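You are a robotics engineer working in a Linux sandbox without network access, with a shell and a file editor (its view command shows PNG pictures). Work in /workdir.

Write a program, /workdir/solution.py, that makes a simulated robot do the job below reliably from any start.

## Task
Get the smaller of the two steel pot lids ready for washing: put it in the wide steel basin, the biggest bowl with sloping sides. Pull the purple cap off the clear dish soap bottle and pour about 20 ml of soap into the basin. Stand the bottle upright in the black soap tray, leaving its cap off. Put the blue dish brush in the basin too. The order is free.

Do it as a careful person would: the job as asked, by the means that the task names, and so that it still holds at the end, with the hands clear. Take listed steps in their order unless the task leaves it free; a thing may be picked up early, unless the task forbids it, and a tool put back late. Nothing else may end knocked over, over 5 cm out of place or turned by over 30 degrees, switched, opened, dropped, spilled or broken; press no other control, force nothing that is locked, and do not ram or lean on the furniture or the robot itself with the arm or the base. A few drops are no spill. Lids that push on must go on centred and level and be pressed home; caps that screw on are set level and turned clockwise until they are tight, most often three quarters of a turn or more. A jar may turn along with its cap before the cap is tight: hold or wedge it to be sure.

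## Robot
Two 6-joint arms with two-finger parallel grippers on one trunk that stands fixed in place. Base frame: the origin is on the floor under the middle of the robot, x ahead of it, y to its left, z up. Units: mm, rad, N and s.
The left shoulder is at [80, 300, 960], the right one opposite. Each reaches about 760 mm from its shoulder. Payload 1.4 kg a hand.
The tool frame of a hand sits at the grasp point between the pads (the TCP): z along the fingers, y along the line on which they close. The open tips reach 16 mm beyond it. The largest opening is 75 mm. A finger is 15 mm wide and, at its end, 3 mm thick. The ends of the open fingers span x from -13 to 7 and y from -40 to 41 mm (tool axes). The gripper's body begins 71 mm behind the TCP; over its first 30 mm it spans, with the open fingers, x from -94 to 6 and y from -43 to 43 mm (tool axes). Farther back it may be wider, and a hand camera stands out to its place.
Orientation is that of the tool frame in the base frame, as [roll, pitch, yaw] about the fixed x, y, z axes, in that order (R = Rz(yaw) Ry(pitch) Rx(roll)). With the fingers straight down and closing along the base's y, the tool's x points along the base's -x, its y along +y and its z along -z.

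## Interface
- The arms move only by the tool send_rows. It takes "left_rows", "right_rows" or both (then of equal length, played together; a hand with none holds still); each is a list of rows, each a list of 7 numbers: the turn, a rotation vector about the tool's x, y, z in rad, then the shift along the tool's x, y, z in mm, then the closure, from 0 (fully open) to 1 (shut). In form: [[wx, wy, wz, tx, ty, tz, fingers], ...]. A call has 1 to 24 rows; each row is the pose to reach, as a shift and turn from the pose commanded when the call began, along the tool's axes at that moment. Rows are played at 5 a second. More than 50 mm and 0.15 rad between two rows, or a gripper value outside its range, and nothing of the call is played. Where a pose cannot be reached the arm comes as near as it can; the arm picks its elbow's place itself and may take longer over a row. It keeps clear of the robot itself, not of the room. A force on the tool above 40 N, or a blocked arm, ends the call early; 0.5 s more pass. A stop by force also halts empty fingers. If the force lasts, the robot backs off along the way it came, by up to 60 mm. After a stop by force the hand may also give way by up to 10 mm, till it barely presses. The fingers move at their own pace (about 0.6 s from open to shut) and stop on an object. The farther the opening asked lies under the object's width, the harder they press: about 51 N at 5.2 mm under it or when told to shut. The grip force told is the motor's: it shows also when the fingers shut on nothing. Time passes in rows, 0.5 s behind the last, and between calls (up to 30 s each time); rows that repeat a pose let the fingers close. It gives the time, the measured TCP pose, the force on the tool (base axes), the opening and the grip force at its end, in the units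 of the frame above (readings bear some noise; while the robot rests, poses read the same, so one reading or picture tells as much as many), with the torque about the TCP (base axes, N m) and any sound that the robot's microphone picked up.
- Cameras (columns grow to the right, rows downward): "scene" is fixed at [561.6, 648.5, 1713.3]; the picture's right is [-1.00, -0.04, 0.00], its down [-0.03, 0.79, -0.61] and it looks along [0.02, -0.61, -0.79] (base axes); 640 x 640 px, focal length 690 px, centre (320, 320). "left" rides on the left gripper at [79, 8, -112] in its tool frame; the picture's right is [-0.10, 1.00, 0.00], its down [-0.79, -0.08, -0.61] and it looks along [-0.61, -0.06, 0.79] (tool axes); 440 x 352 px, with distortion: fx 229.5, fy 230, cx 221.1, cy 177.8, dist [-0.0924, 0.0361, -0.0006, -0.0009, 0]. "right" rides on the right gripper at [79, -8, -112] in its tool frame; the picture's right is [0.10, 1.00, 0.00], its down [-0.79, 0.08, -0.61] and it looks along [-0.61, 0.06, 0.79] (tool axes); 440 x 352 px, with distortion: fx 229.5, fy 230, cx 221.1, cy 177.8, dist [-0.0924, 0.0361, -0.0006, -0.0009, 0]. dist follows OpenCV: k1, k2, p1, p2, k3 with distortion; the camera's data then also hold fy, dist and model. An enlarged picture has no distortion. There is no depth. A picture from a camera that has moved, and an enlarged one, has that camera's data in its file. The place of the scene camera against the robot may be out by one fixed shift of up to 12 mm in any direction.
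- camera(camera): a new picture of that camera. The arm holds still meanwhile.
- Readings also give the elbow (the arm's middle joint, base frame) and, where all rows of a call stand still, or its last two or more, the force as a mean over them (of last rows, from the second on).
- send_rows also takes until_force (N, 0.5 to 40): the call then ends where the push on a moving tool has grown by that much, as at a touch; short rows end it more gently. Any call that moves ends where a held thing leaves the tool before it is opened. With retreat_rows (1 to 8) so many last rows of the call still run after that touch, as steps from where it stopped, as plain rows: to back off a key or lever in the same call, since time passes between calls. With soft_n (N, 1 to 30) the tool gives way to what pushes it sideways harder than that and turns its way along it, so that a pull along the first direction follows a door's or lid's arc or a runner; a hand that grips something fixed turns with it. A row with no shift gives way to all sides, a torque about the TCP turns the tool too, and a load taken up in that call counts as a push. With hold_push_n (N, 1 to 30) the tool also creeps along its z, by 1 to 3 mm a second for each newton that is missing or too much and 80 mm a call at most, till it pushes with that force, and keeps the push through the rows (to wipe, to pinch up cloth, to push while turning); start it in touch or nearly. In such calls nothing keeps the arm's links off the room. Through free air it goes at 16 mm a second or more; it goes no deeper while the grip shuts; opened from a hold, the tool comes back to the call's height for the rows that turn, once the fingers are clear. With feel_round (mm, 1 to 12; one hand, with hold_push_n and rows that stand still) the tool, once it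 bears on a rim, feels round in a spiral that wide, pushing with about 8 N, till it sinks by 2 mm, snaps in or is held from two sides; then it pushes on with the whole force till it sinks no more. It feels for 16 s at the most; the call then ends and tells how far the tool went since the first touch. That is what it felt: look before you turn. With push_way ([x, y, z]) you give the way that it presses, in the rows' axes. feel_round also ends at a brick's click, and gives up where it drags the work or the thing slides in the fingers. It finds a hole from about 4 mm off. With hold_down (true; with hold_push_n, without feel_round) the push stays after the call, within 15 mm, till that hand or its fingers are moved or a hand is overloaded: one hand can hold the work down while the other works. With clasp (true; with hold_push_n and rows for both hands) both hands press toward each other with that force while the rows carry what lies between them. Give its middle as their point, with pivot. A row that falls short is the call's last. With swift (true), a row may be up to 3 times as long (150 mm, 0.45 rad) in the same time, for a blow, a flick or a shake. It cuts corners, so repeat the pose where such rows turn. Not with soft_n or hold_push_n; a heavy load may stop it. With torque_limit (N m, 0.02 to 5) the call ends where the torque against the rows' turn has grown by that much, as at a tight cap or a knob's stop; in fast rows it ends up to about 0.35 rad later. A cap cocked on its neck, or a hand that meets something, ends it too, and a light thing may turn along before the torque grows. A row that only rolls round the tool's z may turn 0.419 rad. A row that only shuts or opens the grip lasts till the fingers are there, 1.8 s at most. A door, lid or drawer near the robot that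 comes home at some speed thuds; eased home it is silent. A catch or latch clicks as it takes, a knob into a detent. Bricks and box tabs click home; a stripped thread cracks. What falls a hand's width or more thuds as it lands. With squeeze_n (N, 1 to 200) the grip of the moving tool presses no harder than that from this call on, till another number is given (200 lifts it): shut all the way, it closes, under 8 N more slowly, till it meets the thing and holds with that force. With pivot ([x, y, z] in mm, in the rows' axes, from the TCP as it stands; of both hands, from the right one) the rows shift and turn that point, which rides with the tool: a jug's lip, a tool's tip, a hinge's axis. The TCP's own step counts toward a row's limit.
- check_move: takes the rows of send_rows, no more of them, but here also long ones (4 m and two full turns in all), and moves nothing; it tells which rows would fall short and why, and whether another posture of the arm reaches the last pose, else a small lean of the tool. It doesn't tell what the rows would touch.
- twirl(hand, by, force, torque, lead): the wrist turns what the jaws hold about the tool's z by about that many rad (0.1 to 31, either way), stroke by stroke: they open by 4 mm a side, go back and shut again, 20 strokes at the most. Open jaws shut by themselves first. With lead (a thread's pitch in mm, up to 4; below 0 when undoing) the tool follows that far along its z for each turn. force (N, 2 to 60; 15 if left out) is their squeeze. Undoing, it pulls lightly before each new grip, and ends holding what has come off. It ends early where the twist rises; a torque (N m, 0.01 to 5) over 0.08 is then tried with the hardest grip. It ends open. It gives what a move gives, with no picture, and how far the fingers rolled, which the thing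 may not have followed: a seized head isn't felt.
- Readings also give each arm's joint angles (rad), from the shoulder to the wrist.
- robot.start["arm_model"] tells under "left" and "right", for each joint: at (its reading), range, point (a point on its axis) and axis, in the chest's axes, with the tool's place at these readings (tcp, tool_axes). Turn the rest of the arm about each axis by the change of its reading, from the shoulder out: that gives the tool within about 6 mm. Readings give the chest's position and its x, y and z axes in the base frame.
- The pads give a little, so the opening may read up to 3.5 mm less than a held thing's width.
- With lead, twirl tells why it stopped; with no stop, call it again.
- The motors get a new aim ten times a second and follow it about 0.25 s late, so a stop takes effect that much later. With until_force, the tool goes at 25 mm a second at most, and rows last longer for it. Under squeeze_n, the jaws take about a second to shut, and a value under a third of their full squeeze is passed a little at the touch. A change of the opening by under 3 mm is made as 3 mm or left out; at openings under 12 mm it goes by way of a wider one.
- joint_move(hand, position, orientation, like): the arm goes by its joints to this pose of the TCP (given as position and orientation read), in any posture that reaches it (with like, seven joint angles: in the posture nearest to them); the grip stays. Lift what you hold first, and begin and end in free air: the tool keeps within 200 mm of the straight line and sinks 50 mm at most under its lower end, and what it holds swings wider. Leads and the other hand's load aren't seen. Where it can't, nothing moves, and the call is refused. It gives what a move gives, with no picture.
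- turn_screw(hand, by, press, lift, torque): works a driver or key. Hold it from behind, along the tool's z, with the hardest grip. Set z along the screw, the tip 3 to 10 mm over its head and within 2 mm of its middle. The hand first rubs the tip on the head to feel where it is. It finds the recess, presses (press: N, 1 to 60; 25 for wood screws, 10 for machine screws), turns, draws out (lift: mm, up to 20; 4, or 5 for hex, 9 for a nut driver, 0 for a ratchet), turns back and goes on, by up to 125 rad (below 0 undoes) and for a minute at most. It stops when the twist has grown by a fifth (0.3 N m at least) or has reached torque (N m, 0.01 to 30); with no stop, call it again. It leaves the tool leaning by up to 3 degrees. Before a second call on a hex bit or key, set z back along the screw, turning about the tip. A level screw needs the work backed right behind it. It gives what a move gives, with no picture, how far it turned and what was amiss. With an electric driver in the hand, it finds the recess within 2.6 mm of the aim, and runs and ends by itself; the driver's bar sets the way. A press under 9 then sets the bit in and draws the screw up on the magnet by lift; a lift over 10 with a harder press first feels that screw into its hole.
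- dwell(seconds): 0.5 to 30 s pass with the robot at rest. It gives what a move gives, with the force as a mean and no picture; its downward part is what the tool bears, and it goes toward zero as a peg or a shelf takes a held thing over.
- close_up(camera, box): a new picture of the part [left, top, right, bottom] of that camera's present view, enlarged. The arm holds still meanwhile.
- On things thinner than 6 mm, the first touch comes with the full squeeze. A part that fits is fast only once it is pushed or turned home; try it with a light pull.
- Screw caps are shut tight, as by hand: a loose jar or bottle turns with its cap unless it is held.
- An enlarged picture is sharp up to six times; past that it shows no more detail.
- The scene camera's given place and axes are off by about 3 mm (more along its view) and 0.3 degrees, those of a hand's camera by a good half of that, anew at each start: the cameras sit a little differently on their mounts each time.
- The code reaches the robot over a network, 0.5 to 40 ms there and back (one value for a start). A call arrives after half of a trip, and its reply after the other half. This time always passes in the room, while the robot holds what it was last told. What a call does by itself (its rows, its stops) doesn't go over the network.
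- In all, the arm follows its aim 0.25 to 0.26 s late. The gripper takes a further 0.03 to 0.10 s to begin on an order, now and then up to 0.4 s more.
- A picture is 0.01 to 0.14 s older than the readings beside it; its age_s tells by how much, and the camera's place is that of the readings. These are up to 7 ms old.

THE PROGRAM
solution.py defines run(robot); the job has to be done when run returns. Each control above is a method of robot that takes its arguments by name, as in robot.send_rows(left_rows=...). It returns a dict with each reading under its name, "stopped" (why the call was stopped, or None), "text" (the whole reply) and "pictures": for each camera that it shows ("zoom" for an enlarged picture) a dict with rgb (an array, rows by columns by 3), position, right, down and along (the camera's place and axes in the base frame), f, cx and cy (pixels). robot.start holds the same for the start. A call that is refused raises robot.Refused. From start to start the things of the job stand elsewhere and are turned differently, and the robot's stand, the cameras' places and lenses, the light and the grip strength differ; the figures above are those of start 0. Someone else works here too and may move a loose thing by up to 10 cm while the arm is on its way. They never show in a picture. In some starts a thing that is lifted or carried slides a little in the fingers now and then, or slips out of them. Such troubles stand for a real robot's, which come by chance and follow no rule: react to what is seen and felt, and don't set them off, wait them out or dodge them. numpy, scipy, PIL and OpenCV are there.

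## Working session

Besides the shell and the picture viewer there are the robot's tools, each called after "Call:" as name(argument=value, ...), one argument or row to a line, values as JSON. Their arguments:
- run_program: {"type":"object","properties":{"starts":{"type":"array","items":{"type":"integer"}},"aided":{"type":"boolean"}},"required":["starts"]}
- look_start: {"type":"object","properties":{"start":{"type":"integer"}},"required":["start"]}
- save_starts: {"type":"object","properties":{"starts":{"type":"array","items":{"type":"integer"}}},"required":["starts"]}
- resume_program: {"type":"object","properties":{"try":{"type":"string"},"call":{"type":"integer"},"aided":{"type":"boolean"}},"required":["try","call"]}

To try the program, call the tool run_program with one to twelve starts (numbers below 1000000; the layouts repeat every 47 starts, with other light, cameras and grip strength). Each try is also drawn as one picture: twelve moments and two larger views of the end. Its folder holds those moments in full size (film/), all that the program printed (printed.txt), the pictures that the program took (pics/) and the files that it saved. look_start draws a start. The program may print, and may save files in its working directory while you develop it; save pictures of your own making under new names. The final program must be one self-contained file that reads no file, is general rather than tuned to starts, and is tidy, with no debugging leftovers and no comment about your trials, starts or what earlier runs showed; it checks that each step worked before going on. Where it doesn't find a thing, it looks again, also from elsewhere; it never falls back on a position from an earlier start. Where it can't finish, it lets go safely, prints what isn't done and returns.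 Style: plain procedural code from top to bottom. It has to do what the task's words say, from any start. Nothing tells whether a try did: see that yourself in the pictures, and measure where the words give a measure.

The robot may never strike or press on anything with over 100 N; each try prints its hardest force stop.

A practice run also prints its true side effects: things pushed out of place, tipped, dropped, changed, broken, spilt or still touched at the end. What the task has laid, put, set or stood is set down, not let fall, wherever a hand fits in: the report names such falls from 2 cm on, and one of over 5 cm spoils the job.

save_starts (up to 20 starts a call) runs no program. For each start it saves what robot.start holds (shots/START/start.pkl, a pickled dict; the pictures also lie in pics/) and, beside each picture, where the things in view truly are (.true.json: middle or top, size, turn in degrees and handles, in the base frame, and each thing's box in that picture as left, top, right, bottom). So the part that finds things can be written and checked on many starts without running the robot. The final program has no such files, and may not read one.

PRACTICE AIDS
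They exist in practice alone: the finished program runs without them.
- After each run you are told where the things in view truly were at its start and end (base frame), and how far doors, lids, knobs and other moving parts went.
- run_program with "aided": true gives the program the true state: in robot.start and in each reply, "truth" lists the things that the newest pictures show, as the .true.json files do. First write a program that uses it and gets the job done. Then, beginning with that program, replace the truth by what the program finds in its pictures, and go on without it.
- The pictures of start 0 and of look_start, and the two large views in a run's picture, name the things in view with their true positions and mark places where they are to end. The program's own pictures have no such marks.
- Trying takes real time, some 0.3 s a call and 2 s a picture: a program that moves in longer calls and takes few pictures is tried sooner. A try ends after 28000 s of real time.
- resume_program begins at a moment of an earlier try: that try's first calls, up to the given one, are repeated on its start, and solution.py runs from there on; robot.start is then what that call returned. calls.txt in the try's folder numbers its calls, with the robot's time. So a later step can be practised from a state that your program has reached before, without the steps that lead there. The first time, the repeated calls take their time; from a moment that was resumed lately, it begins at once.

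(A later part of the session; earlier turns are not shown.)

View /workdir/view/all0.png

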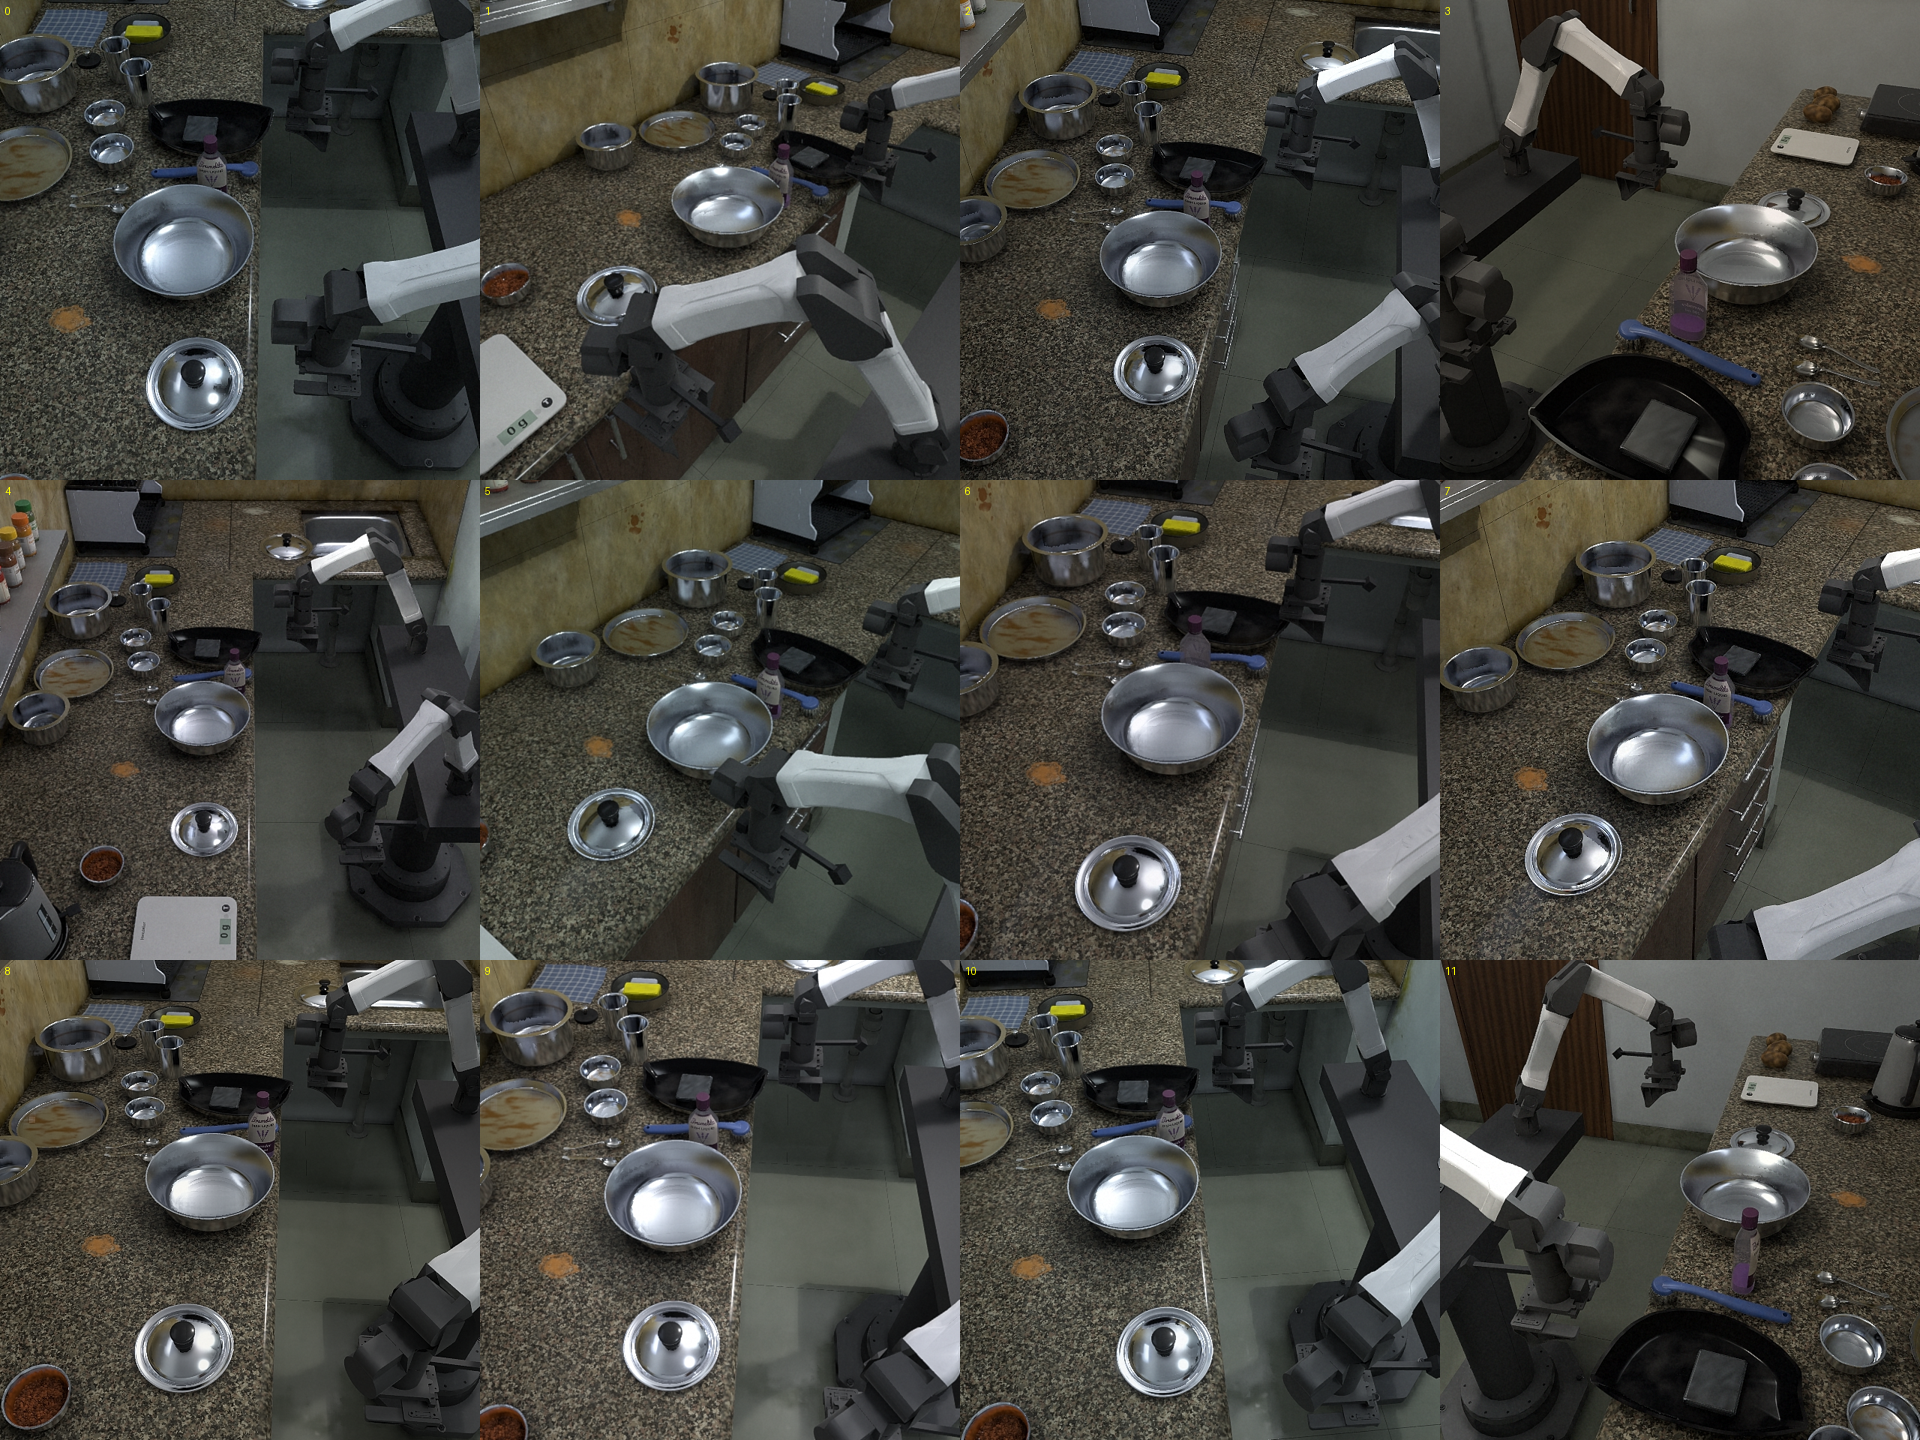

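View /workdir/view/all12.png

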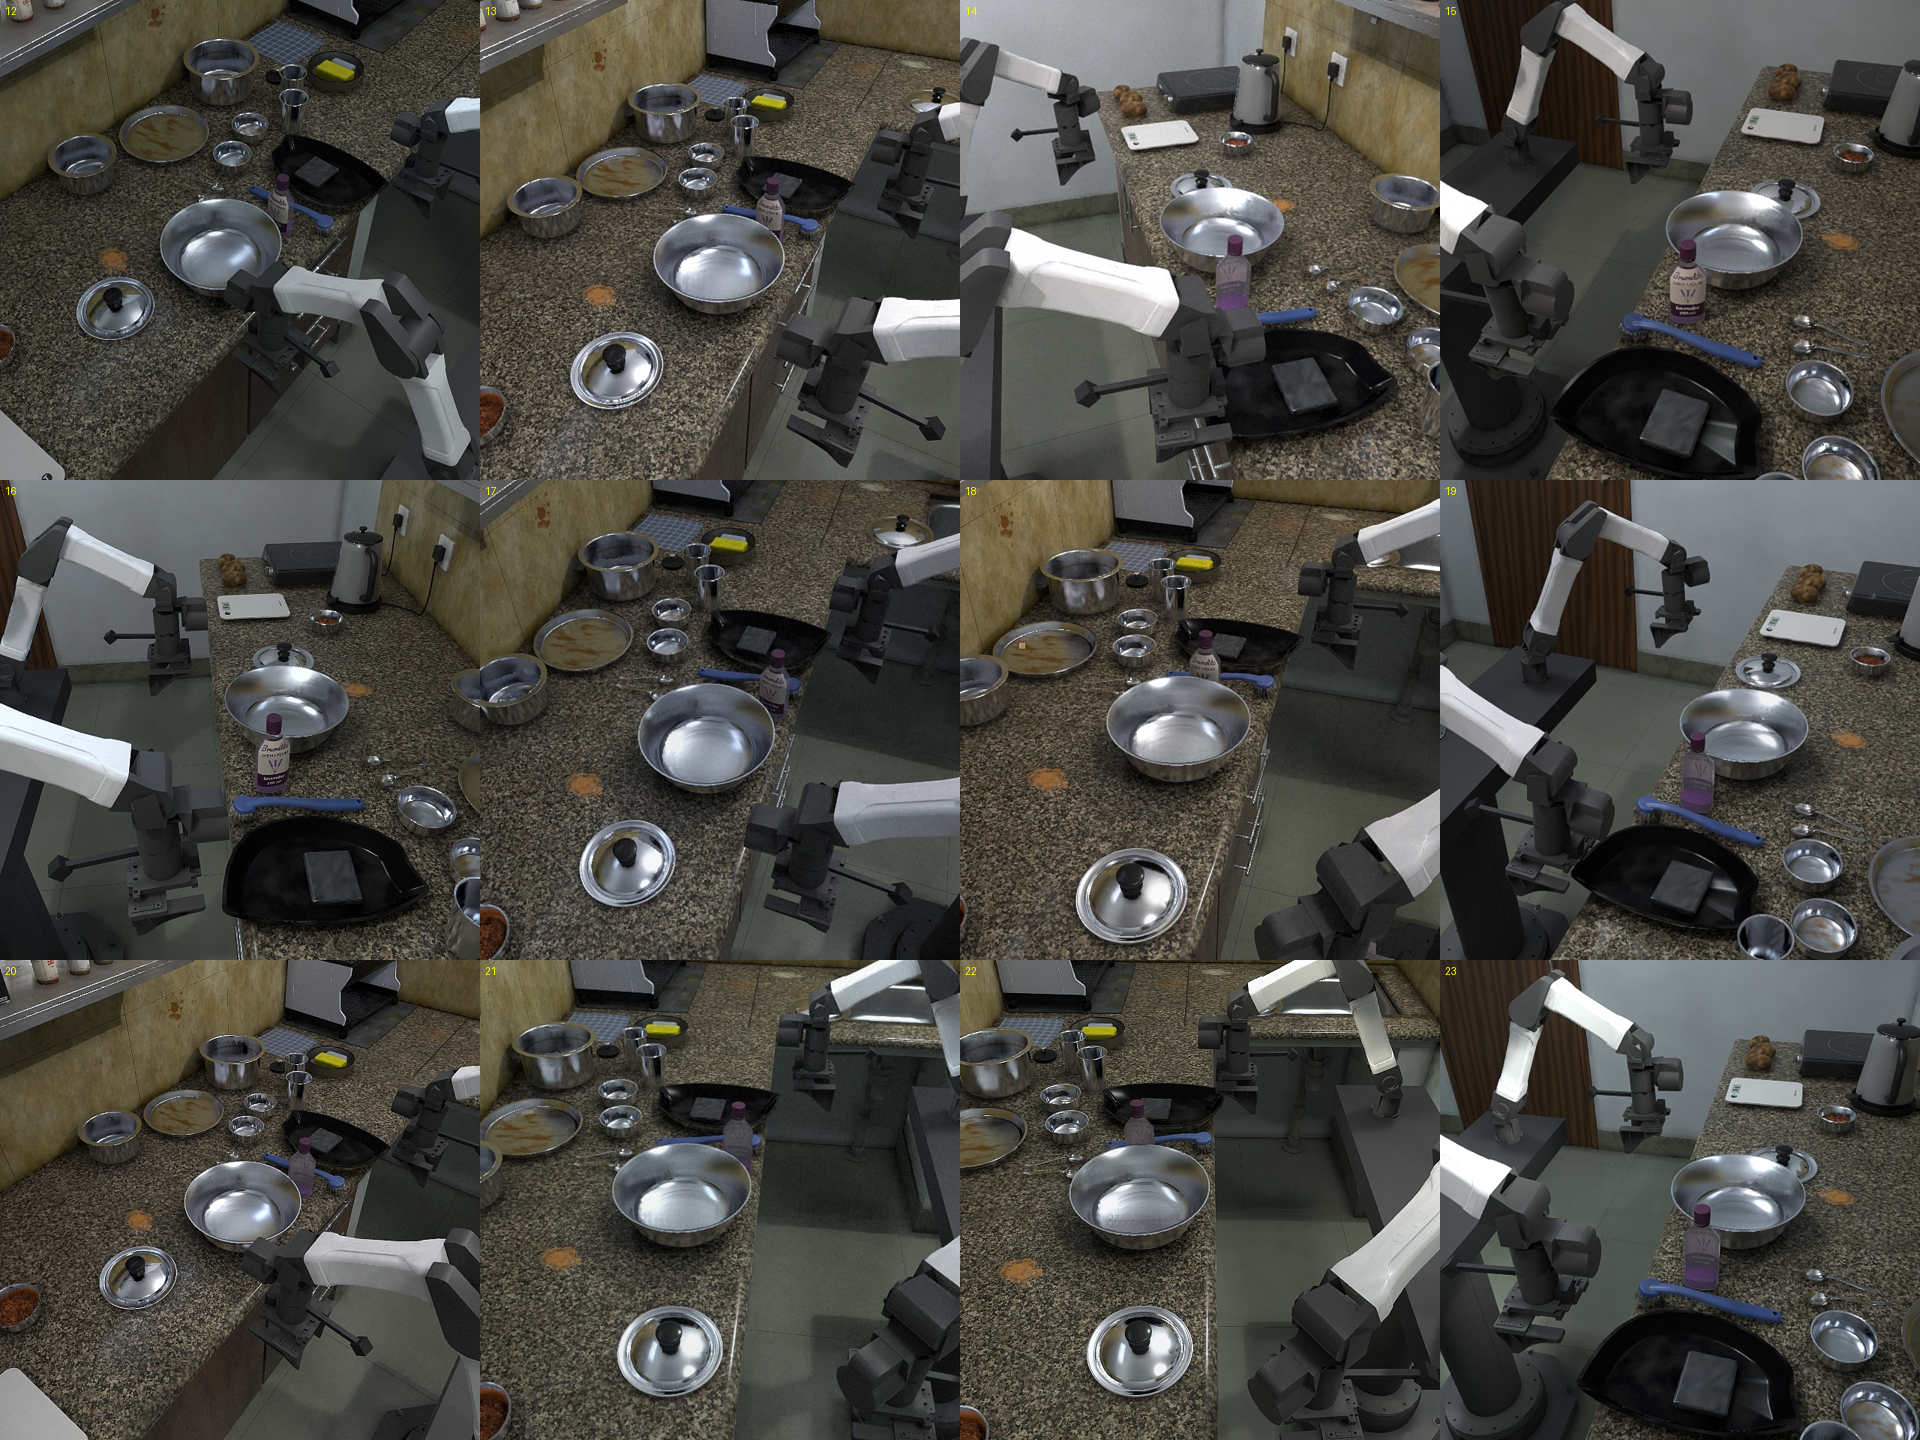

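View /workdir/view/all24.png

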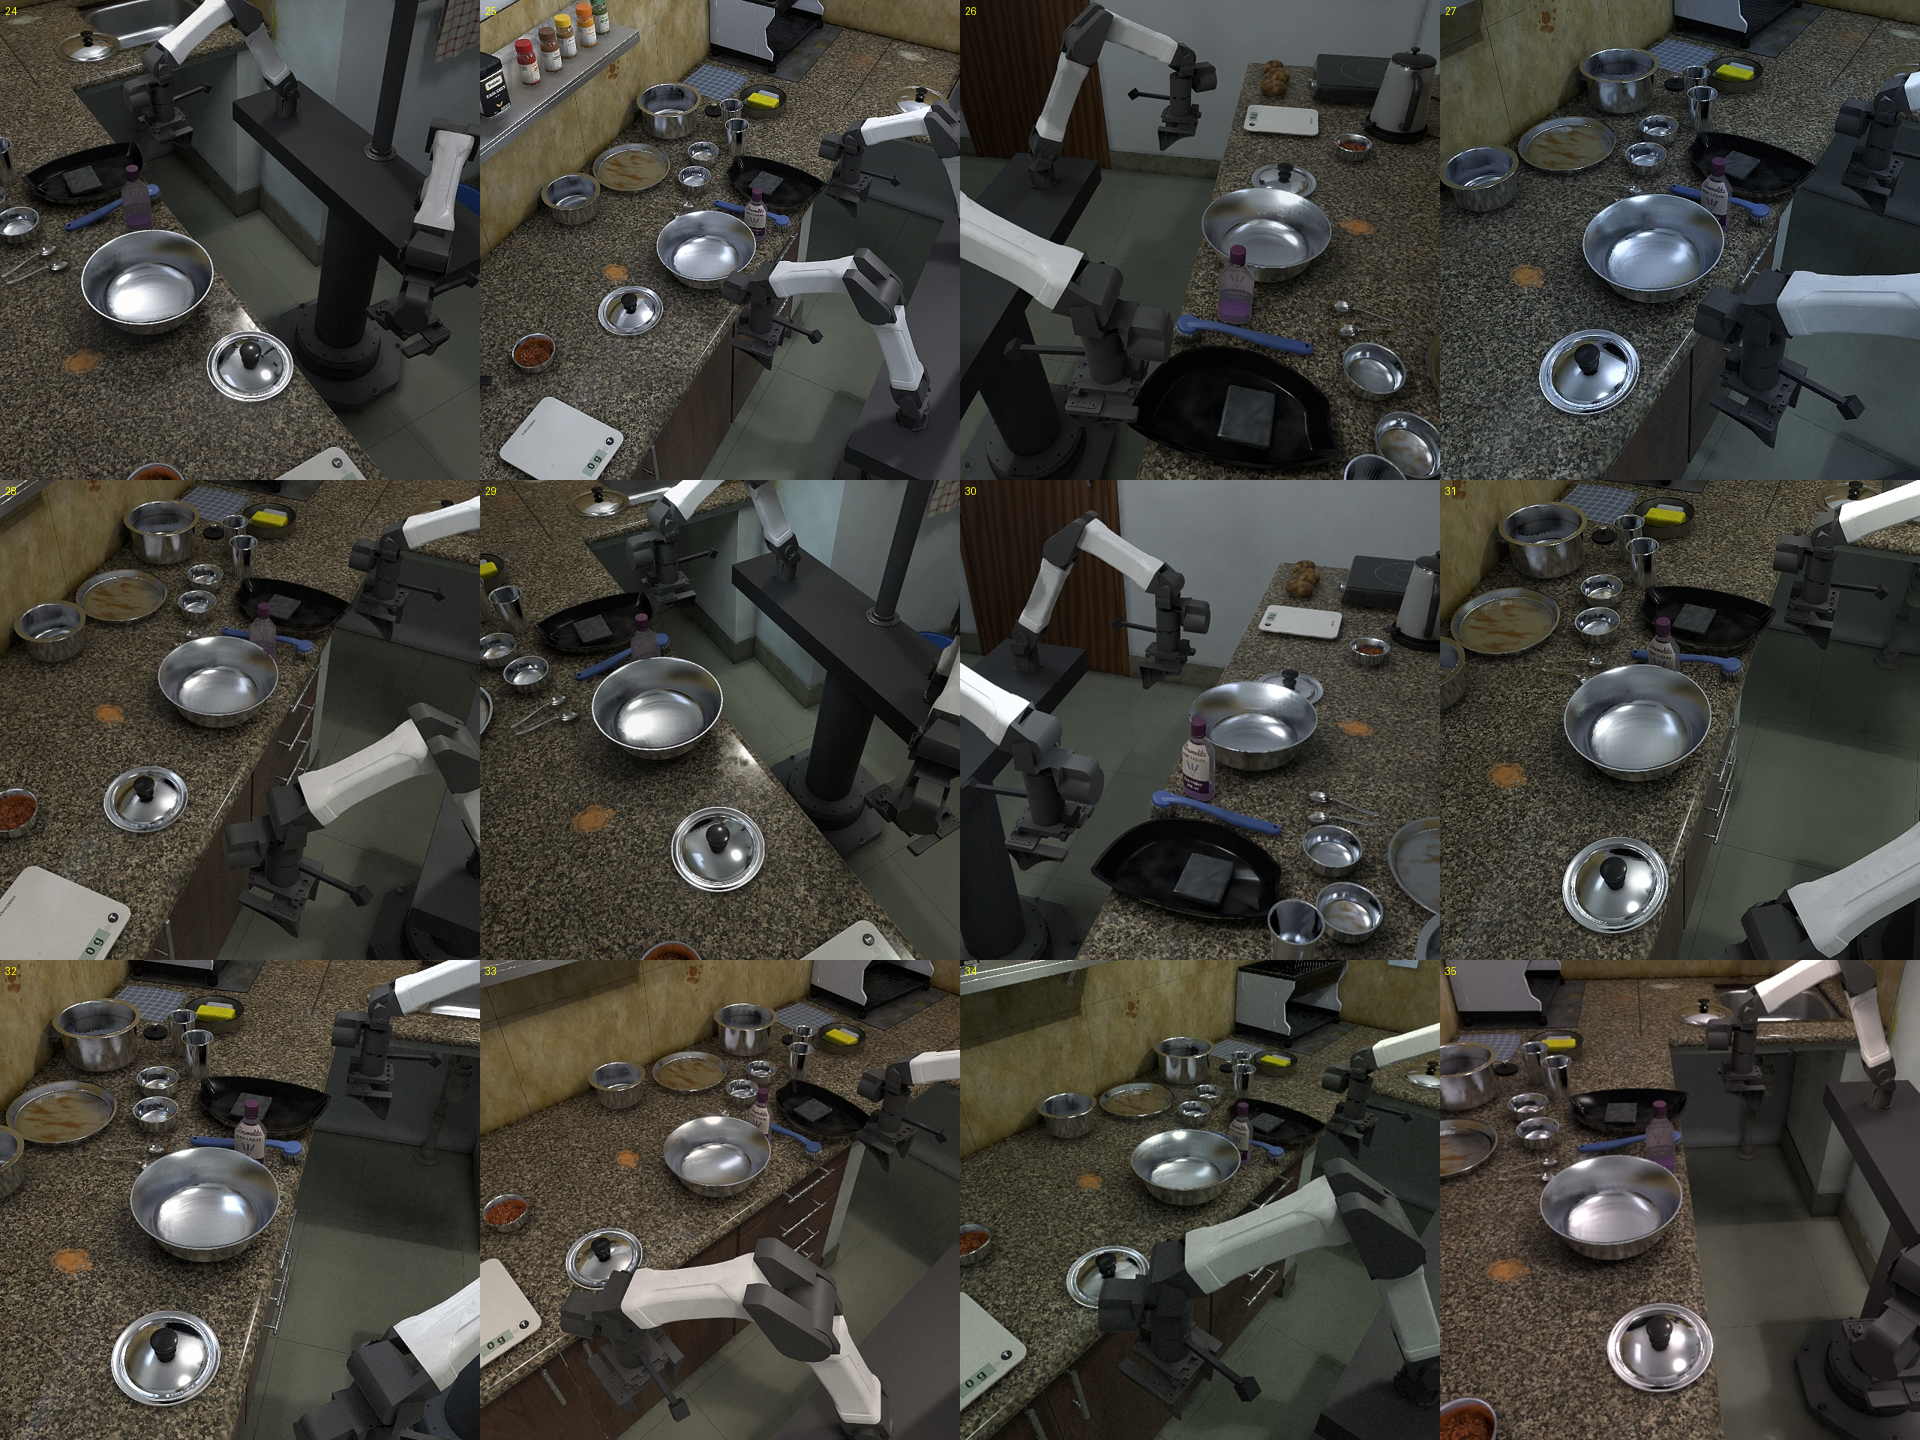

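```bash
cd /workdir; cat > solution.py <<'E'
import numpy as np, pickle, time
from PIL import Image
def run(robot):
    T={t['name']:t for t in robot.start['truth']}
    print(robot.start['truth'])
    p=robot.start['pictures']['scene']
    def proj(P):
        d=np.array(P)-p['position']; z=d@p['along']
        return p['cx']+p['f']*(d@p['right'])/z, p['cy']+p['f']*(d@p['down'])/z, p['f']/z
    for n,P,r in [('bottle',T['dish soap bottle']['centre'],100),('brush',T['dish brush']['centre'],150),('lid',T['small steel lid']['centre'],100),('tray',T['soap tray']['centre'],180),('basin',T['steel basin']['centre'],150),('hand',np.array(robot.start['left_position'])+[0,0,100],160)]:
        u,v,s=proj(P)
        b=[max(0,u-r*s),max(0,v-r*s),min(640,u+r*s),min(640,v+r*s)]
        t=time.time()
        try:
            o=robot.close_up(camera='scene',box=[int(x) for x in b])
        except robot.Refused as e:
            print(e); continue
        z=o['pictures']['zoom']
        print(n,b,time.time()-t,{k:(v if k!='rgb' else v.shape) for k,v in z.items()},list(o.keys()),o['text'])
    t=time.time()
    o=robot.send_rows(left_rows=[[0,0,0,0,0,-10*i,0] for i in range(1,6)])
    print(time.time()-t,o['text'],list(o['pictures']),list(o))
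    o=robot.check_move(left_rows=[[0,0,0,-400,0,0,0]])
    print(o)
    o=robot.dwell(seconds=1)
    print(o['text'])
E
```

```text
(no output)
```

Call:
run_program(
  starts=[3,15],
  aided=true,
)

```text
start 3: the program ran to its end; ended at 3 s after 9 calls; force stops 0; side effects: none; picture: runs/005_start3/film.png
truly, at the start (base frame, mm): small steel lid middle [772.0, 392.0, 887.0], turned -166.0 degrees; steel basin middle [740.0, 110.0, 905.0], turned -180.0 degrees; dish soap bottle middle [700.0, -70.0, 942.0], turned 180.0 degrees; black soap tray top [720.0, -270.0, 863.0], turned 180.0 degrees; dish brush middle [720.0, -130.0, 880.0], turned -180.0 degrees; soap tray middle [725.0, -269.0, 877.0], turned 180.0 degrees; scouring pad middle [746.0, -279.0, 870.0]; bottle cap middle [700.0, -70.0, 1015.0], turned 180.0 degrees
truly, at the end (base frame, mm): small steel lid middle [772.0, 392.0, 887.0], turned -166.0 degrees; steel basin middle [740.0, 110.0, 905.0], turned -180.0 degrees; dish soap bottle middle [700.0, -70.0, 942.0], turned 180.0 degrees; black soap tray top [720.0, -270.0, 863.0], turned 180.0 degrees; dish brush middle [720.0, -130.0, 880.0], turned -180.0 degrees; soap tray middle [725.0, -269.0, 877.0], turned 180.0 degrees; scouring pad middle [746.0, -279.0, 870.0]; bottle cap middle [700.0, -70.0, 1015.0], turned 180.0 degrees
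rn about the tool's z of", 'chest position', 'chest axes', 'truth', 'pictures']
{'stopped': None, 'text': 'left hand would fall short: row 1 (row 1: joint 4 at its end (1 is at the shoulder); short by 306.0 mm and 0.0 rad; no clear posture reaches the last pose from here)', 'left hand would fall short': 'row 1 (row 1: joint 4 at its end (1 is at the shoulder); short by 306.0 mm and 0.0 rad; no clear posture reaches the last pose from here)', 'truth': [{'name': 'small steel lid', 'centre': [772.0, 392.0, 887.0], 'size': [166.0, 166.0, 53.0], 'yaw': -166.0, 'tilt': 0, 'foot_top_z': [860.0, 913.0], 'handles': [[772.0, 392.0, 906.0]]}, {'name': 'steel basin', 'centre': [740.0, 110.0, 905.0], 'size': [260.0, 253.0, 91.0], 'yaw': -180.0, 'tilt': 0, 'foot_top_z': [860.0, 951.0]}, {'name': 'dish soap bottle', 'centre': [700.0, -70.0, 942.0], 'size': [63.0, 42.0, 164.0], 'yaw': 180.0, 'tilt': 0, 'foot_top_z': [860.0, 1024.0]}, {'name': 'black soap tray', 'top': [720.0, -270.0, 863.0], 'size': [200.0, 120.0], 'yaw': 180.0}, {'name': 'dish brush', 'centre': [720.0, -130.0, 880.0], 'size': [250.0, 50.0, 39.0], 'yaw': -180.0, 'tilt': 0, 'foot_top_z': [860.0, 899.0], 'handles': [[785.0, -129.0, 873.0]]}, {'name': 'soap tray', 'centre': [725.0, -269.0, 877.0], 'size': [318.0, 203.0, 34.0], 'yaw': 180.0, 'tilt': 0, 'foot_top_z': [860.0, 894.0]}, {'name': 'scouring pad', 'centre': [746.0, -279.0, 870.0], 'corners': [[781.0, -326.0, 870.0], [786.0, -236.0, 870.0], [711.0, -232.0, 870.0], [706.0, -322.0, 870.0]], 'top_z': 876.0}, {'name': 'bottle cap', 'centre': [700.0, -70.0, 1015.0], 'size': [27.0, 27.0, 24.0], 'yaw': 180.0, 'tilt': 0, 'foot_top_z': [1003.0, 1027.0]}], 'pictures': {}}
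time_s: 3.2
left_position: [395.0, 301.2, 930.1]
left_orientation: [3.133, -0.014, 3.136]
left_wrist_force: [-0.3, -0.2, -2.0]
left_mean force: [-0.25, -0.18, -2.11]
left_torque: [-0.03, -0.03, -0.02]
left_gripper_width: 74.9
left_gripper_force: 0.2
left_joint angles: [0.002, 0.436, 0.0, 1.491, 1.227, 1.58, -0.005]
left_elbow: [191.9, 300.0, 1199.0]
right_position: [396.6, -302.7, 884.3]
right_orientation: [-3.135, -0.002, -3.14]
right_wrist_force: [-0.1, 0.6, -0.9]
right_mean force: [-0.13, -0.09, -0.01]
right_torque: [0.01, -0.02, -0.01]
right_gripper_width: 74.9
right_gripper_force: 0.0
right_joint angles: [-0.003, 0.466, 0.0, 1.63, 1.045, 1.578, -0.005]
right_elbow: [199.0, -300.8, 1196.1]
chest position: [-0.1, -0.2, 959.9]
chest axes: [[1.0, 0.0, 0.0], [0.0, 1.0, 0.0], [0.0, 0.0, 1.0]]

start 15: the program ran to its end; ended at 3 s after 9 calls; force stops 0; side effects: none; picture: runs/005_start15/film.png
truly, at the start (base frame, mm): small steel lid middle [760.0, 315.0, 887.0], turned -63.0 degrees; steel basin middle [690.0, 60.0, 905.0], turned -180.0 degrees; dish soap bottle middle [648.0, -110.0, 942.0], turned 19.0 degrees; black soap tray top [670.0, -320.0, 863.0], turned 180.0 degrees; dish brush middle [670.0, -180.0, 880.0], turned -180.0 degrees; soap tray middle [675.0, -319.0, 877.0], turned 180.0 degrees; scouring pad middle [696.0, -329.0, 870.0]; bottle cap middle [648.0, -110.0, 1015.0], turned 19.0 degrees; kitchen scale tare button middle [614.0, 625.0, 879.0], slid to -0.0 (shut 0.0, open 2.0)
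truly, at the end (base frame, mm): small steel lid middle [760.0, 315.0, 887.0], turned -63.0 degrees; steel basin middle [690.0, 60.0, 905.0], turned -180.0 degrees; dish soap bottle middle [648.0, -110.0, 942.0], turned 19.0 degrees; black soap tray top [670.0, -320.0, 863.0], turned 180.0 degrees; dish brush middle [670.0, -180.0, 880.0], turned -180.0 degrees; soap tray middle [675.0, -319.0, 877.0], turned 180.0 degrees; scouring pad middle [696.0, -329.0, 870.0]; bottle cap middle [648.0, -110.0, 1015.0], turned 19.0 degrees; kitchen scale tare button middle [614.0, 625.0, 879.0], slid to -0.0 (shut 0.0, open 2.0)
truly, parts that move: kitchen scale tare button slides from 0 (shut) to 2 (open) mm: -0 at the start, -0 to -0 on the way, -0 at the end
he shoulder); short by 306.0 mm and 0.0 rad; no clear posture reaches the last pose from here)', 'left hand would fall short': 'row 1 (row 1: joint 4 at its end (1 is at the shoulder); short by 306.0 mm and 0.0 rad; no clear posture reaches the last pose from here)', 'truth': [{'name': 'small steel lid', 'centre': [760.0, 315.0, 887.0], 'size': [166.0, 166.0, 53.0], 'yaw': -63.0, 'tilt': 0, 'foot_top_z': [860.0, 913.0], 'handles': [[760.0, 315.0, 906.0]]}, {'name': 'steel basin', 'centre': [690.0, 60.0, 905.0], 'size': [260.0, 253.0, 91.0], 'yaw': -180.0, 'tilt': 0, 'foot_top_z': [860.0, 951.0]}, {'name': 'dish soap bottle', 'centre': [648.0, -110.0, 942.0], 'size': [63.0, 42.0, 164.0], 'yaw': 19.0, 'tilt': 0, 'foot_top_z': [860.0, 1024.0]}, {'name': 'black soap tray', 'top': [670.0, -320.0, 863.0], 'size': [200.0, 120.0], 'yaw': 180.0}, {'name': 'dish brush', 'centre': [670.0, -180.0, 880.0], 'size': [250.0, 50.0, 39.0], 'yaw': -180.0, 'tilt': 0, 'foot_top_z': [860.0, 899.0], 'handles': [[735.0, -179.0, 873.0]]}, {'name':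 'soap tray', 'centre': [675.0, -319.0, 877.0], 'size': [318.0, 203.0, 34.0], 'yaw': 180.0, 'tilt': 0, 'foot_top_z': [860.0, 894.0]}, {'name': 'scouring pad', 'centre': [696.0, -329.0, 870.0], 'corners': [[731.0, -376.0, 870.0], [736.0, -286.0, 870.0], [661.0, -282.0, 870.0], [656.0, -372.0, 870.0]], 'top_z': 876.0}, {'name': 'bottle cap', 'centre': [648.0, -110.0, 1015.0], 'size': [27.0, 27.0, 24.0], 'yaw': 19.0, 'tilt': 0, 'foot_top_z': [1003.0, 1027.0]}, {'name': 'kitchen scale tare button', 'centre': [614.0, 625.0, 879.0], 'handles': [[614.0, 625.0, 881.0]], 'moves': 'slides', 'axis': [0.0, 0.0, -1.0], 'now': -0.0, 'shut_open': [0.0, 2.0]}], 'pictures': {}}
time_s: 3.2
left_position: [395.0, 301.2, 929.4]
left_orientation: [-3.132, -0.017, -3.14]
left_wrist_force: [1.1, 0.5, -1.4]
left_mean force: [0.35, 0.04, -2.19]
left_torque: [0.01, -0.06, 0.01]
left_gripper_width: 75.1
left_gripper_force: 0.1
left_joint angles: [-0.007, 0.442, 0.0, 1.487, 1.23, 1.562, -0.005]
left_elbow: [193.1, 301.0, 1199.0]
right_position: [397.1, -300.9, 884.6]
right_orientation: [3.134, 0.0, -3.141]
right_wrist_force: [0.4, -0.1, 0.3]
right_mean force: [-0.09, -0.15, 0.0]
right_torque: [0.0, -0.04, 0.01]
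right_gripper_width: 75.1
right_gripper_force: 0.1
right_joint angles: [-0.005, 0.466, 0.0, 1.628, 1.045, 1.564, -0.005]
right_elbow: [199.0, -300.9, 1195.9]
chest position: [-0.0, -0.1, 959.9]
chest axes: [[1.0, 0.0, 0.0], [0.0, 1.0, 0.0], [0.0, 0.0, 1.0]]
```

```bash
cd /workdir; ls -R runs/005_start3 | head -60; cat runs/005_start3/calls.txt | cut -c1-200; sed -n 2,3p runs/005_start3/printed.txt | cut -c1-900; grep -n "rn about" runs/005_start3/printed.txt | cut -c1-1500
```

```text
runs/005_start3:
calls.txt
film
film.png
pics
printed.txt
solution.py

runs/005_start3/film:
00_0s.png
01_0s.png
02_0s.png
03_0s.png
04_0s.png
05_0s.png
06_3s.png
07_3s.png
08_3s.png
09_3s.png
10_3s.png
11_3s.png

runs/005_start3/pics:
000_left.json
000_left.png
000_right.json
000_right.png
000_scene.json
000_scene.png
001_zoom.json
001_zoom.png
002_zoom.json
002_zoom.png
003_zoom.json
003_zoom.png
004_zoom.json
004_zoom.png
005_zoom.json
005_zoom.png
006_zoom.json
006_zoom.png
1 0.1 s close_up
2 0.1 s close_up
3 0.1 s close_up
4 0.1 s close_up
5 0.1 s close_up
6 0.2 s close_up
7 1.7 s send_rows
8 1.7 s check_move
9 3.2 s dwell
bottle [np.float64(246.7980791259233), np.float64(311.5526480894425), np.float64(410.0063868218664), np.float64(474.7609557853857)] 1.9720191955566406 {'position': array([ 955.9, -686.1, 1523.3]), 'right': array([0.9175, 0.3978, 0.    ]), 'down': array([ 0.2296, -0.5296, -0.8166]), 'along': array([-0.3248,  0.7492, -0.5772]), 'f': 2803.2, 'cx': 288.8, 'cy': 37.1, 'age_s': 0.099, 'rgb': (640, 640, 3)} ['stopped', 'text', '3.90 times; it has an f, cx and cy of its own', 'truth', 'pictures'] 3.90 times; it has an f, cx and cy of its own
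brush [np.float64(199.34632706897546), np.float64(342.13779179359005), np.float64(448.59357700975477), np.float64(591.3850417343693)] 1.4941864013671875 {'position': array([ 955.9, -686.1, 1523.3]), 'right': array([0.9175, 0.3978, 0.    ]), 'down': array([ 0.2296, -0.5296, -0.8166]), 'along': array([-0.3248,  0.7492, -0.5772]), 'f': 1846.3, 'cx': 311.0, 'cy': -56.5, 'age_s': 0.062, 'rgb': (640, 640, 3)} ['stopped', 'text', '2.57 times; it has an f, cx and cy of its own', 'truth', 'pictures'] 2.57 times; it has an f, cx and cy of its own
25:left joints allow a turn about the tool's z of: [2.094, -2.094]
27:chest axes: [[1.0, 0.0, 0.0], [0.0, 1.0, 0.0], [0.0, 0.0, 1.0]] [] ['stopped', 'text', 'time_s', 'left_position', 'left_orientation', 'left_wrist_force', 'left_torque', 'left_gripper_width', 'left_gripper_force', 'left_joint angles', 'left_elbow', 'right_position', 'right_orientation', 'right_wrist_force', 'right_torque', 'right_gripper_width', 'right_gripper_force', 'right_joint angles', 'right_elbow', "left joints allow a turn about the tool's z of", 'chest position', 'chest axes', 'truth', 'pictures']
```

```bash
cd /workdir; cat > dev/mont.py <<'E'
import sys
from PIL import Image, ImageDraw
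import numpy as np
def mont(files,out,cols=3,size=None,gamma=1.0):
    ims=[Image.open(f).convert('RGB') if isinstance(f,str) else Image.fromarray(f) for f in files]
    if size: ims=[i.resize((size,int(size*i.height/i.width)),Image.LANCZOS) for i in ims]
    w=max(i.width for i in ims);h=max(i.height for i in ims)
    rows=(len(ims)+cols-1)//cols
    m=Image.new('RGB',(w*cols,h*rows))
    for k,i in enumerate(ims):
        if gamma!=1: i=Image.fromarray((255*(np.array(i)/255.)**gamma).astype('uint8'))
        if isinstance(files[k],str): ImageDraw.Draw(i).text((3,3),'/'.join(files[k].split('/')[-3:]),fill=(255,255,0))
        m.paste(i,((k%cols)*w,(k//cols)*h))
    m.save(out)
if __name__=='__main__':
    mont(sys.argv[5:],sys.argv[1],int(sys.argv[2]),int(sys.argv[3]) or None,float(sys.argv[4]))
E
python3 dev/mont.py view/a.png 3 0 0.7 runs/005_start3/pics/00[1246]_zoom.png runs/005_start15/pics/00[13]_zoom.png
```

```text
(no output)
```

View /workdir/view/a.png

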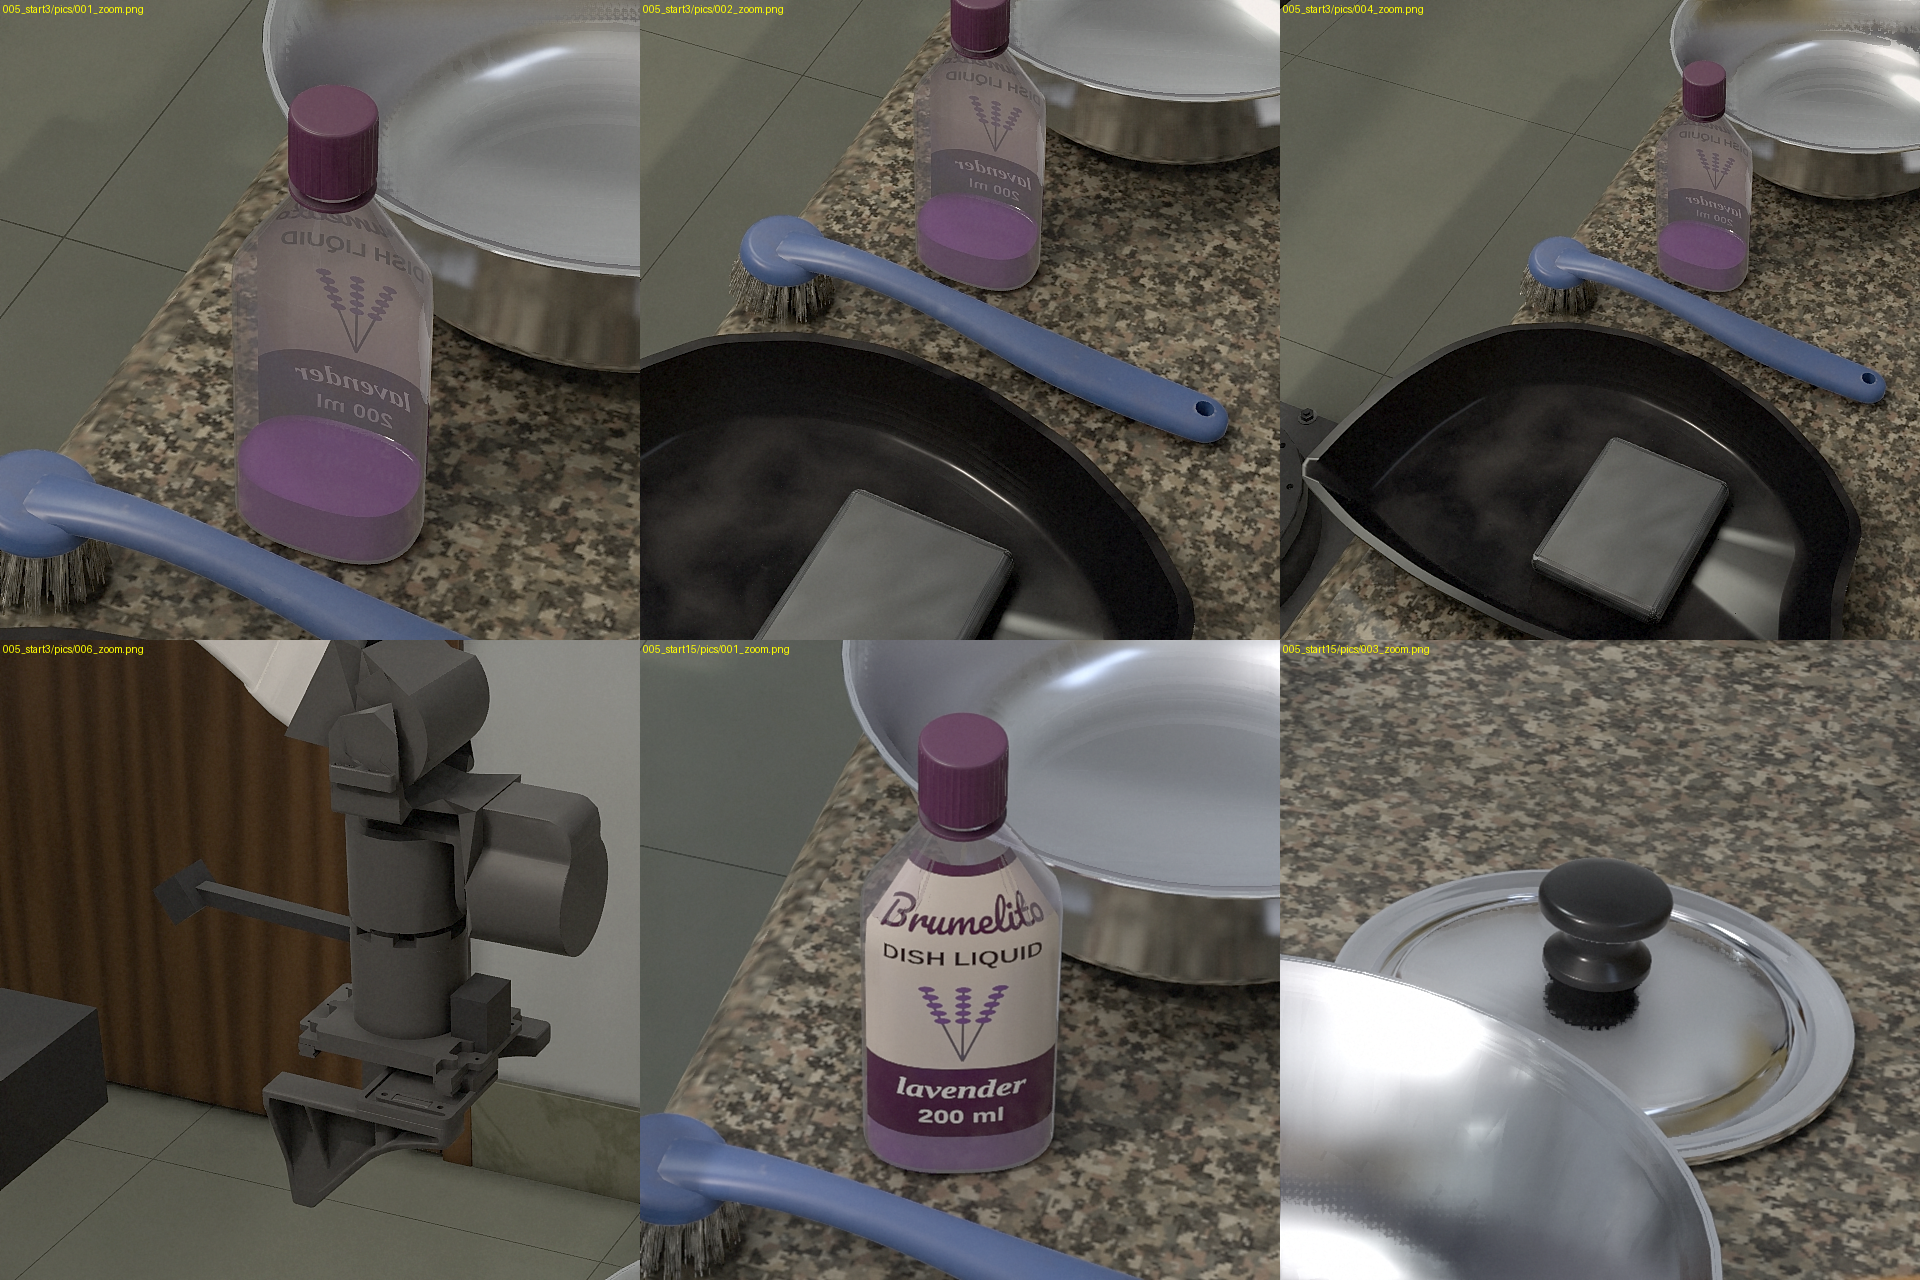

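```bash
cd /workdir; cat > dev/lib0.py <<'E'
import numpy as np, cv2, pickle, time
from scipy.spatial.transform import Rotation as Rot
def rotv(v): return Rot.from_rotvec(v).as_matrix()
def vec(R): return Rot.from_matrix(R).as_rotvec()
def pose(p,R):
    T=np.eye(4);T[:3,:3]=R;T[:3,3]=p;return T
def aim(yaw,tilt,roll=0):
    y,t,r=np.radians([yaw,tilt,roll])
    return rotv([0,0,y])@rotv([0,-t,0])@np.diag([-1.,1,-1])@rotv([0,0,r])
def read(o,h):
    return pose(o[h+'_position'],Rot.from_euler('xyz',o[h+'_orientation']).as_matrix())
def fk(m,q,chest=(0,0,960)):
    T=np.eye(4)
    for a,p,w,qq in zip(m['at'],m['point'],m['axis'],q):
        R=rotv(np.array(w)*(qq-a));p=np.array(p)
        T=T@pose(p-R@p,R)
    T=T@pose(m['tcp'],np.array(m['tool_axes']).T)
    T[:3,3]+=chest
    return T
def ik(h,T):
    """returns stretch (mm from shoulder to wrist), wrist pitch, wrist yaw, roll (deg)"""
    s=1 if h=='left' else -1
    W=T[:3,:3]@[-44,0,-166.5]+T[:3,3]-[60,300*s,960]
    a=np.arctan2(W[1],W[0]);A=rotv([0,0,-a]);W=A@W;R=A@T[:3,:3]
    z=R[:,2];side=np.arcsin(z[1]);t=np.arctan2(z[0],-z[2])
    w=W-74*np.array([np.sin(t),0,-np.cos(t)])-[20,0,0]
    d=np.hypot(w[0],w[2])
    c=np.clip((d*d+252.3**2-264**2)/(2*d*252.3),-1,1)
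    fore=np.arctan2(w[2],w[0])-np.arccos(c)
    pitch=1.053+(fore+np.radians(15.83))-t
    x0=np.array([-np.cos(t),0,-np.sin(t)])
    roll=np.arctan2(np.cross(x0,R[:,0])@z,x0@R[:,0])
    return d,np.degrees(pitch),np.degrees(side),np.degrees(roll)
def margin(h,T):
    d,p,s,r=ik(h,T)
    return min(516-d,88-abs(p),88-abs(s),118-abs(r))
class S: pass
def note(o):
    if 'left_position' in o: S.o=o
    S.log.append({k:v for k,v in o.items() if k!='text'})
    return o
def init(robot):
    S.robot=robot;S.log=[];note(robot.start);S.grip={'left':0,'right':0}
def save(): pickle.dump(S.log,open('log.pkl','wb'))
def rows_to(A,B,g,step=30,turn=0.1,ease=True):
    D=np.linalg.inv(A)@B;w=vec(D[:3,:3]);t=D[:3,3]
    n=int(np.ceil(max(np.linalg.norm(t)/step,np.linalg.norm(w)/turn,1)))
    return [np.r_[w*k/n,t*k/n,g] for k in range(1,n+1)]
def move(h,T,step=30,turn=0.1,**kw):
    while True:
        rows=rows_to(read(S.o,h),T,S.grip[h],step,turn)
        o=note(S.robot.send_rows(**{h+'_rows':[list(map(float,r)) for r in rows[:24]]},**kw))
        if o['stopped']: print('STOP',o['stopped'])
        if len(rows)<=24 or o['stopped']: return o
def grip(h,g,n=5,**kw):
    S.grip[h]=g
    return note(S.robot.send_rows(**{h+'_rows':[[0,0,0,0,0,0,g]]*n},**kw))
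def cam(c):
    o=S.robot.camera(camera=c);o['_o']={k:v for k,v in S.o.items() if k not in('pictures','text')};note(o);return o['pictures'][c]
def zoom(c,box):
    o=S.robot.close_up(camera=c,box=[int(x) for x in box]);o['_cam']=c;o['_o']={k:v for k,v in S.o.items() if k not in('pictures','text')};note(o);return o['pictures']['zoom']
def project(p,P):
    d=np.array(P,float)-p['position'];z=d@p['along']
    x=d@p['right']/z;y=d@p['down']/z
    if 'dist' in p:
        k1,k2,p1,p2,k3=p['dist'];r=x*x+y*y;f=1+r*(k1+r*(k2+r*k3))
        x,y=x*f+2*p1*x*y+p2*(r+2*x*x),y*f+p1*(r+2*y*y)+2*p2*x*y
    return np.stack([p['cx']+p['f']*x,p['cy']+p.get('fy',p['f'])*y],-1)
def err(h,T):
    A=read(S.o,h);return (A[:3,3]-T[:3,3]).round(1),np.degrees(vec(A[:3,:3]@T[:3,:3].T)).round(1)
E
cat > dev/t1.py <<'E'
exec(open('dev/lib0.py').read())
for i in [0,1]:
    s=pickle.load(open(f'shots/{i}/start.pkl','rb'))
    for h in ['left','right']:
        print(ik(h,read(s,h)),np.degrees(s[h+'_joint angles']).round(1))
m=s['arm_model']['left']
rng=np.random.default_rng(0)
for k in range(5):
    q=np.array(m['at'])+rng.normal(0,.4,7);q[2]=0
    print(np.round(ik('left',fk(m,q)),1),np.degrees(q).round(1))
for r in [560,600,640,680,720,750]:
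    for z in [880,910,950,1000,1050,1100]:
        ok=[t for t in range(0,130) if margin('left',pose([60+r,300,z],aim(0,t)))>6]
        print((60+r,z,(ok[0],ok[-1]) if ok else None),end=' ')
    print()
E
python3 dev/t1.py
```

```text
(np.float64(397.91935406718164), np.float64(60.32333086882598), np.float64(-0.3207029804483151), np.float64(0.27112619655455655)) [ 0.3 26.6  0.  93.  60.3 89.7 -0.3]
(np.float64(397.3189429529406), np.float64(59.91236386957299), np.float64(-0.31932593827586586), np.float64(-0.36764454176507144)) [ 0.3 26.6  0.  93.3 59.9 90.3 -0.4]
(np.float64(408.02668126272556), np.float64(61.22143245430787), np.float64(0.6512148029251212), np.float64(33.4029386965939)) [-33.5  28.7   0.   89.5  61.2  90.7 -33.4]
(np.float64(397.26959208875905), np.float64(59.51295081666656), np.float64(-0.43965866401666015), np.float64(0.3313422435087747)) [ 0.2 26.5  0.  93.1 59.6 90.4  0.3]
[401.1  48.9   8.9   3.5] [-30.6  25.7   0.   91.9  48.9  98.9  -3.5]
[444.   62.1 -52.6  38.5] [-11.8  12.6   0.   75.2  62.2  37.4 -38.4]
[427.1  70.6  24.6  36.3] [-62.   11.9   0.   82.2  70.6 114.6 -36.3]
[344.4  63.3 -16.4  54.5] [ -2.2  13.5   0.  110.2  63.4  73.6 -54.5]
[420.7  57.5  13.1  28.5] [-44.   33.7   0.   84.7  57.6 103.1 -28.5]
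(620, 880, (24, 92)) (620, 910, (26, 95)) (620, 950, (30, 99)) (620, 1000, (36, 105)) (620, 1050, (42, 110)) (620, 1100, (49, 116)) 
(660, 880, (33, 97)) (660, 910, (35, 99)) (660, 950, (39, 103)) (660, 1000, (44, 108)) (660, 1050, (50, 113)) (660, 1100, (57, 119)) 
(700, 880, (42, 102)) (700, 910, (44, 104)) (700, 950, (47, 107)) (700, 1000, (52, 112)) (700, 1050, (58, 117)) (700, 1100, (65, 123)) 
(740, 880, (52, 108)) (740, 910, (54, 110)) (740, 950, (57, 114)) (740, 1000, (61, 118)) (740, 1050, (67, 123)) (740, 1100, (73, 129)) 
(780, 880, (64, 124)) (780, 910, (65, 127)) (780, 950, (68, 129)) (780, 1000, (72, 129)) (780, 1050, (78, 129)) (780, 1100, (85, 129)) 
(810, 880, (75, 113)) (810, 910, (76, 116)) (810, 950, (79, 120)) (810, 1000, (83, 124)) (810, 1050, (89, 126)) (810, 1100, (97, 125)) 
```

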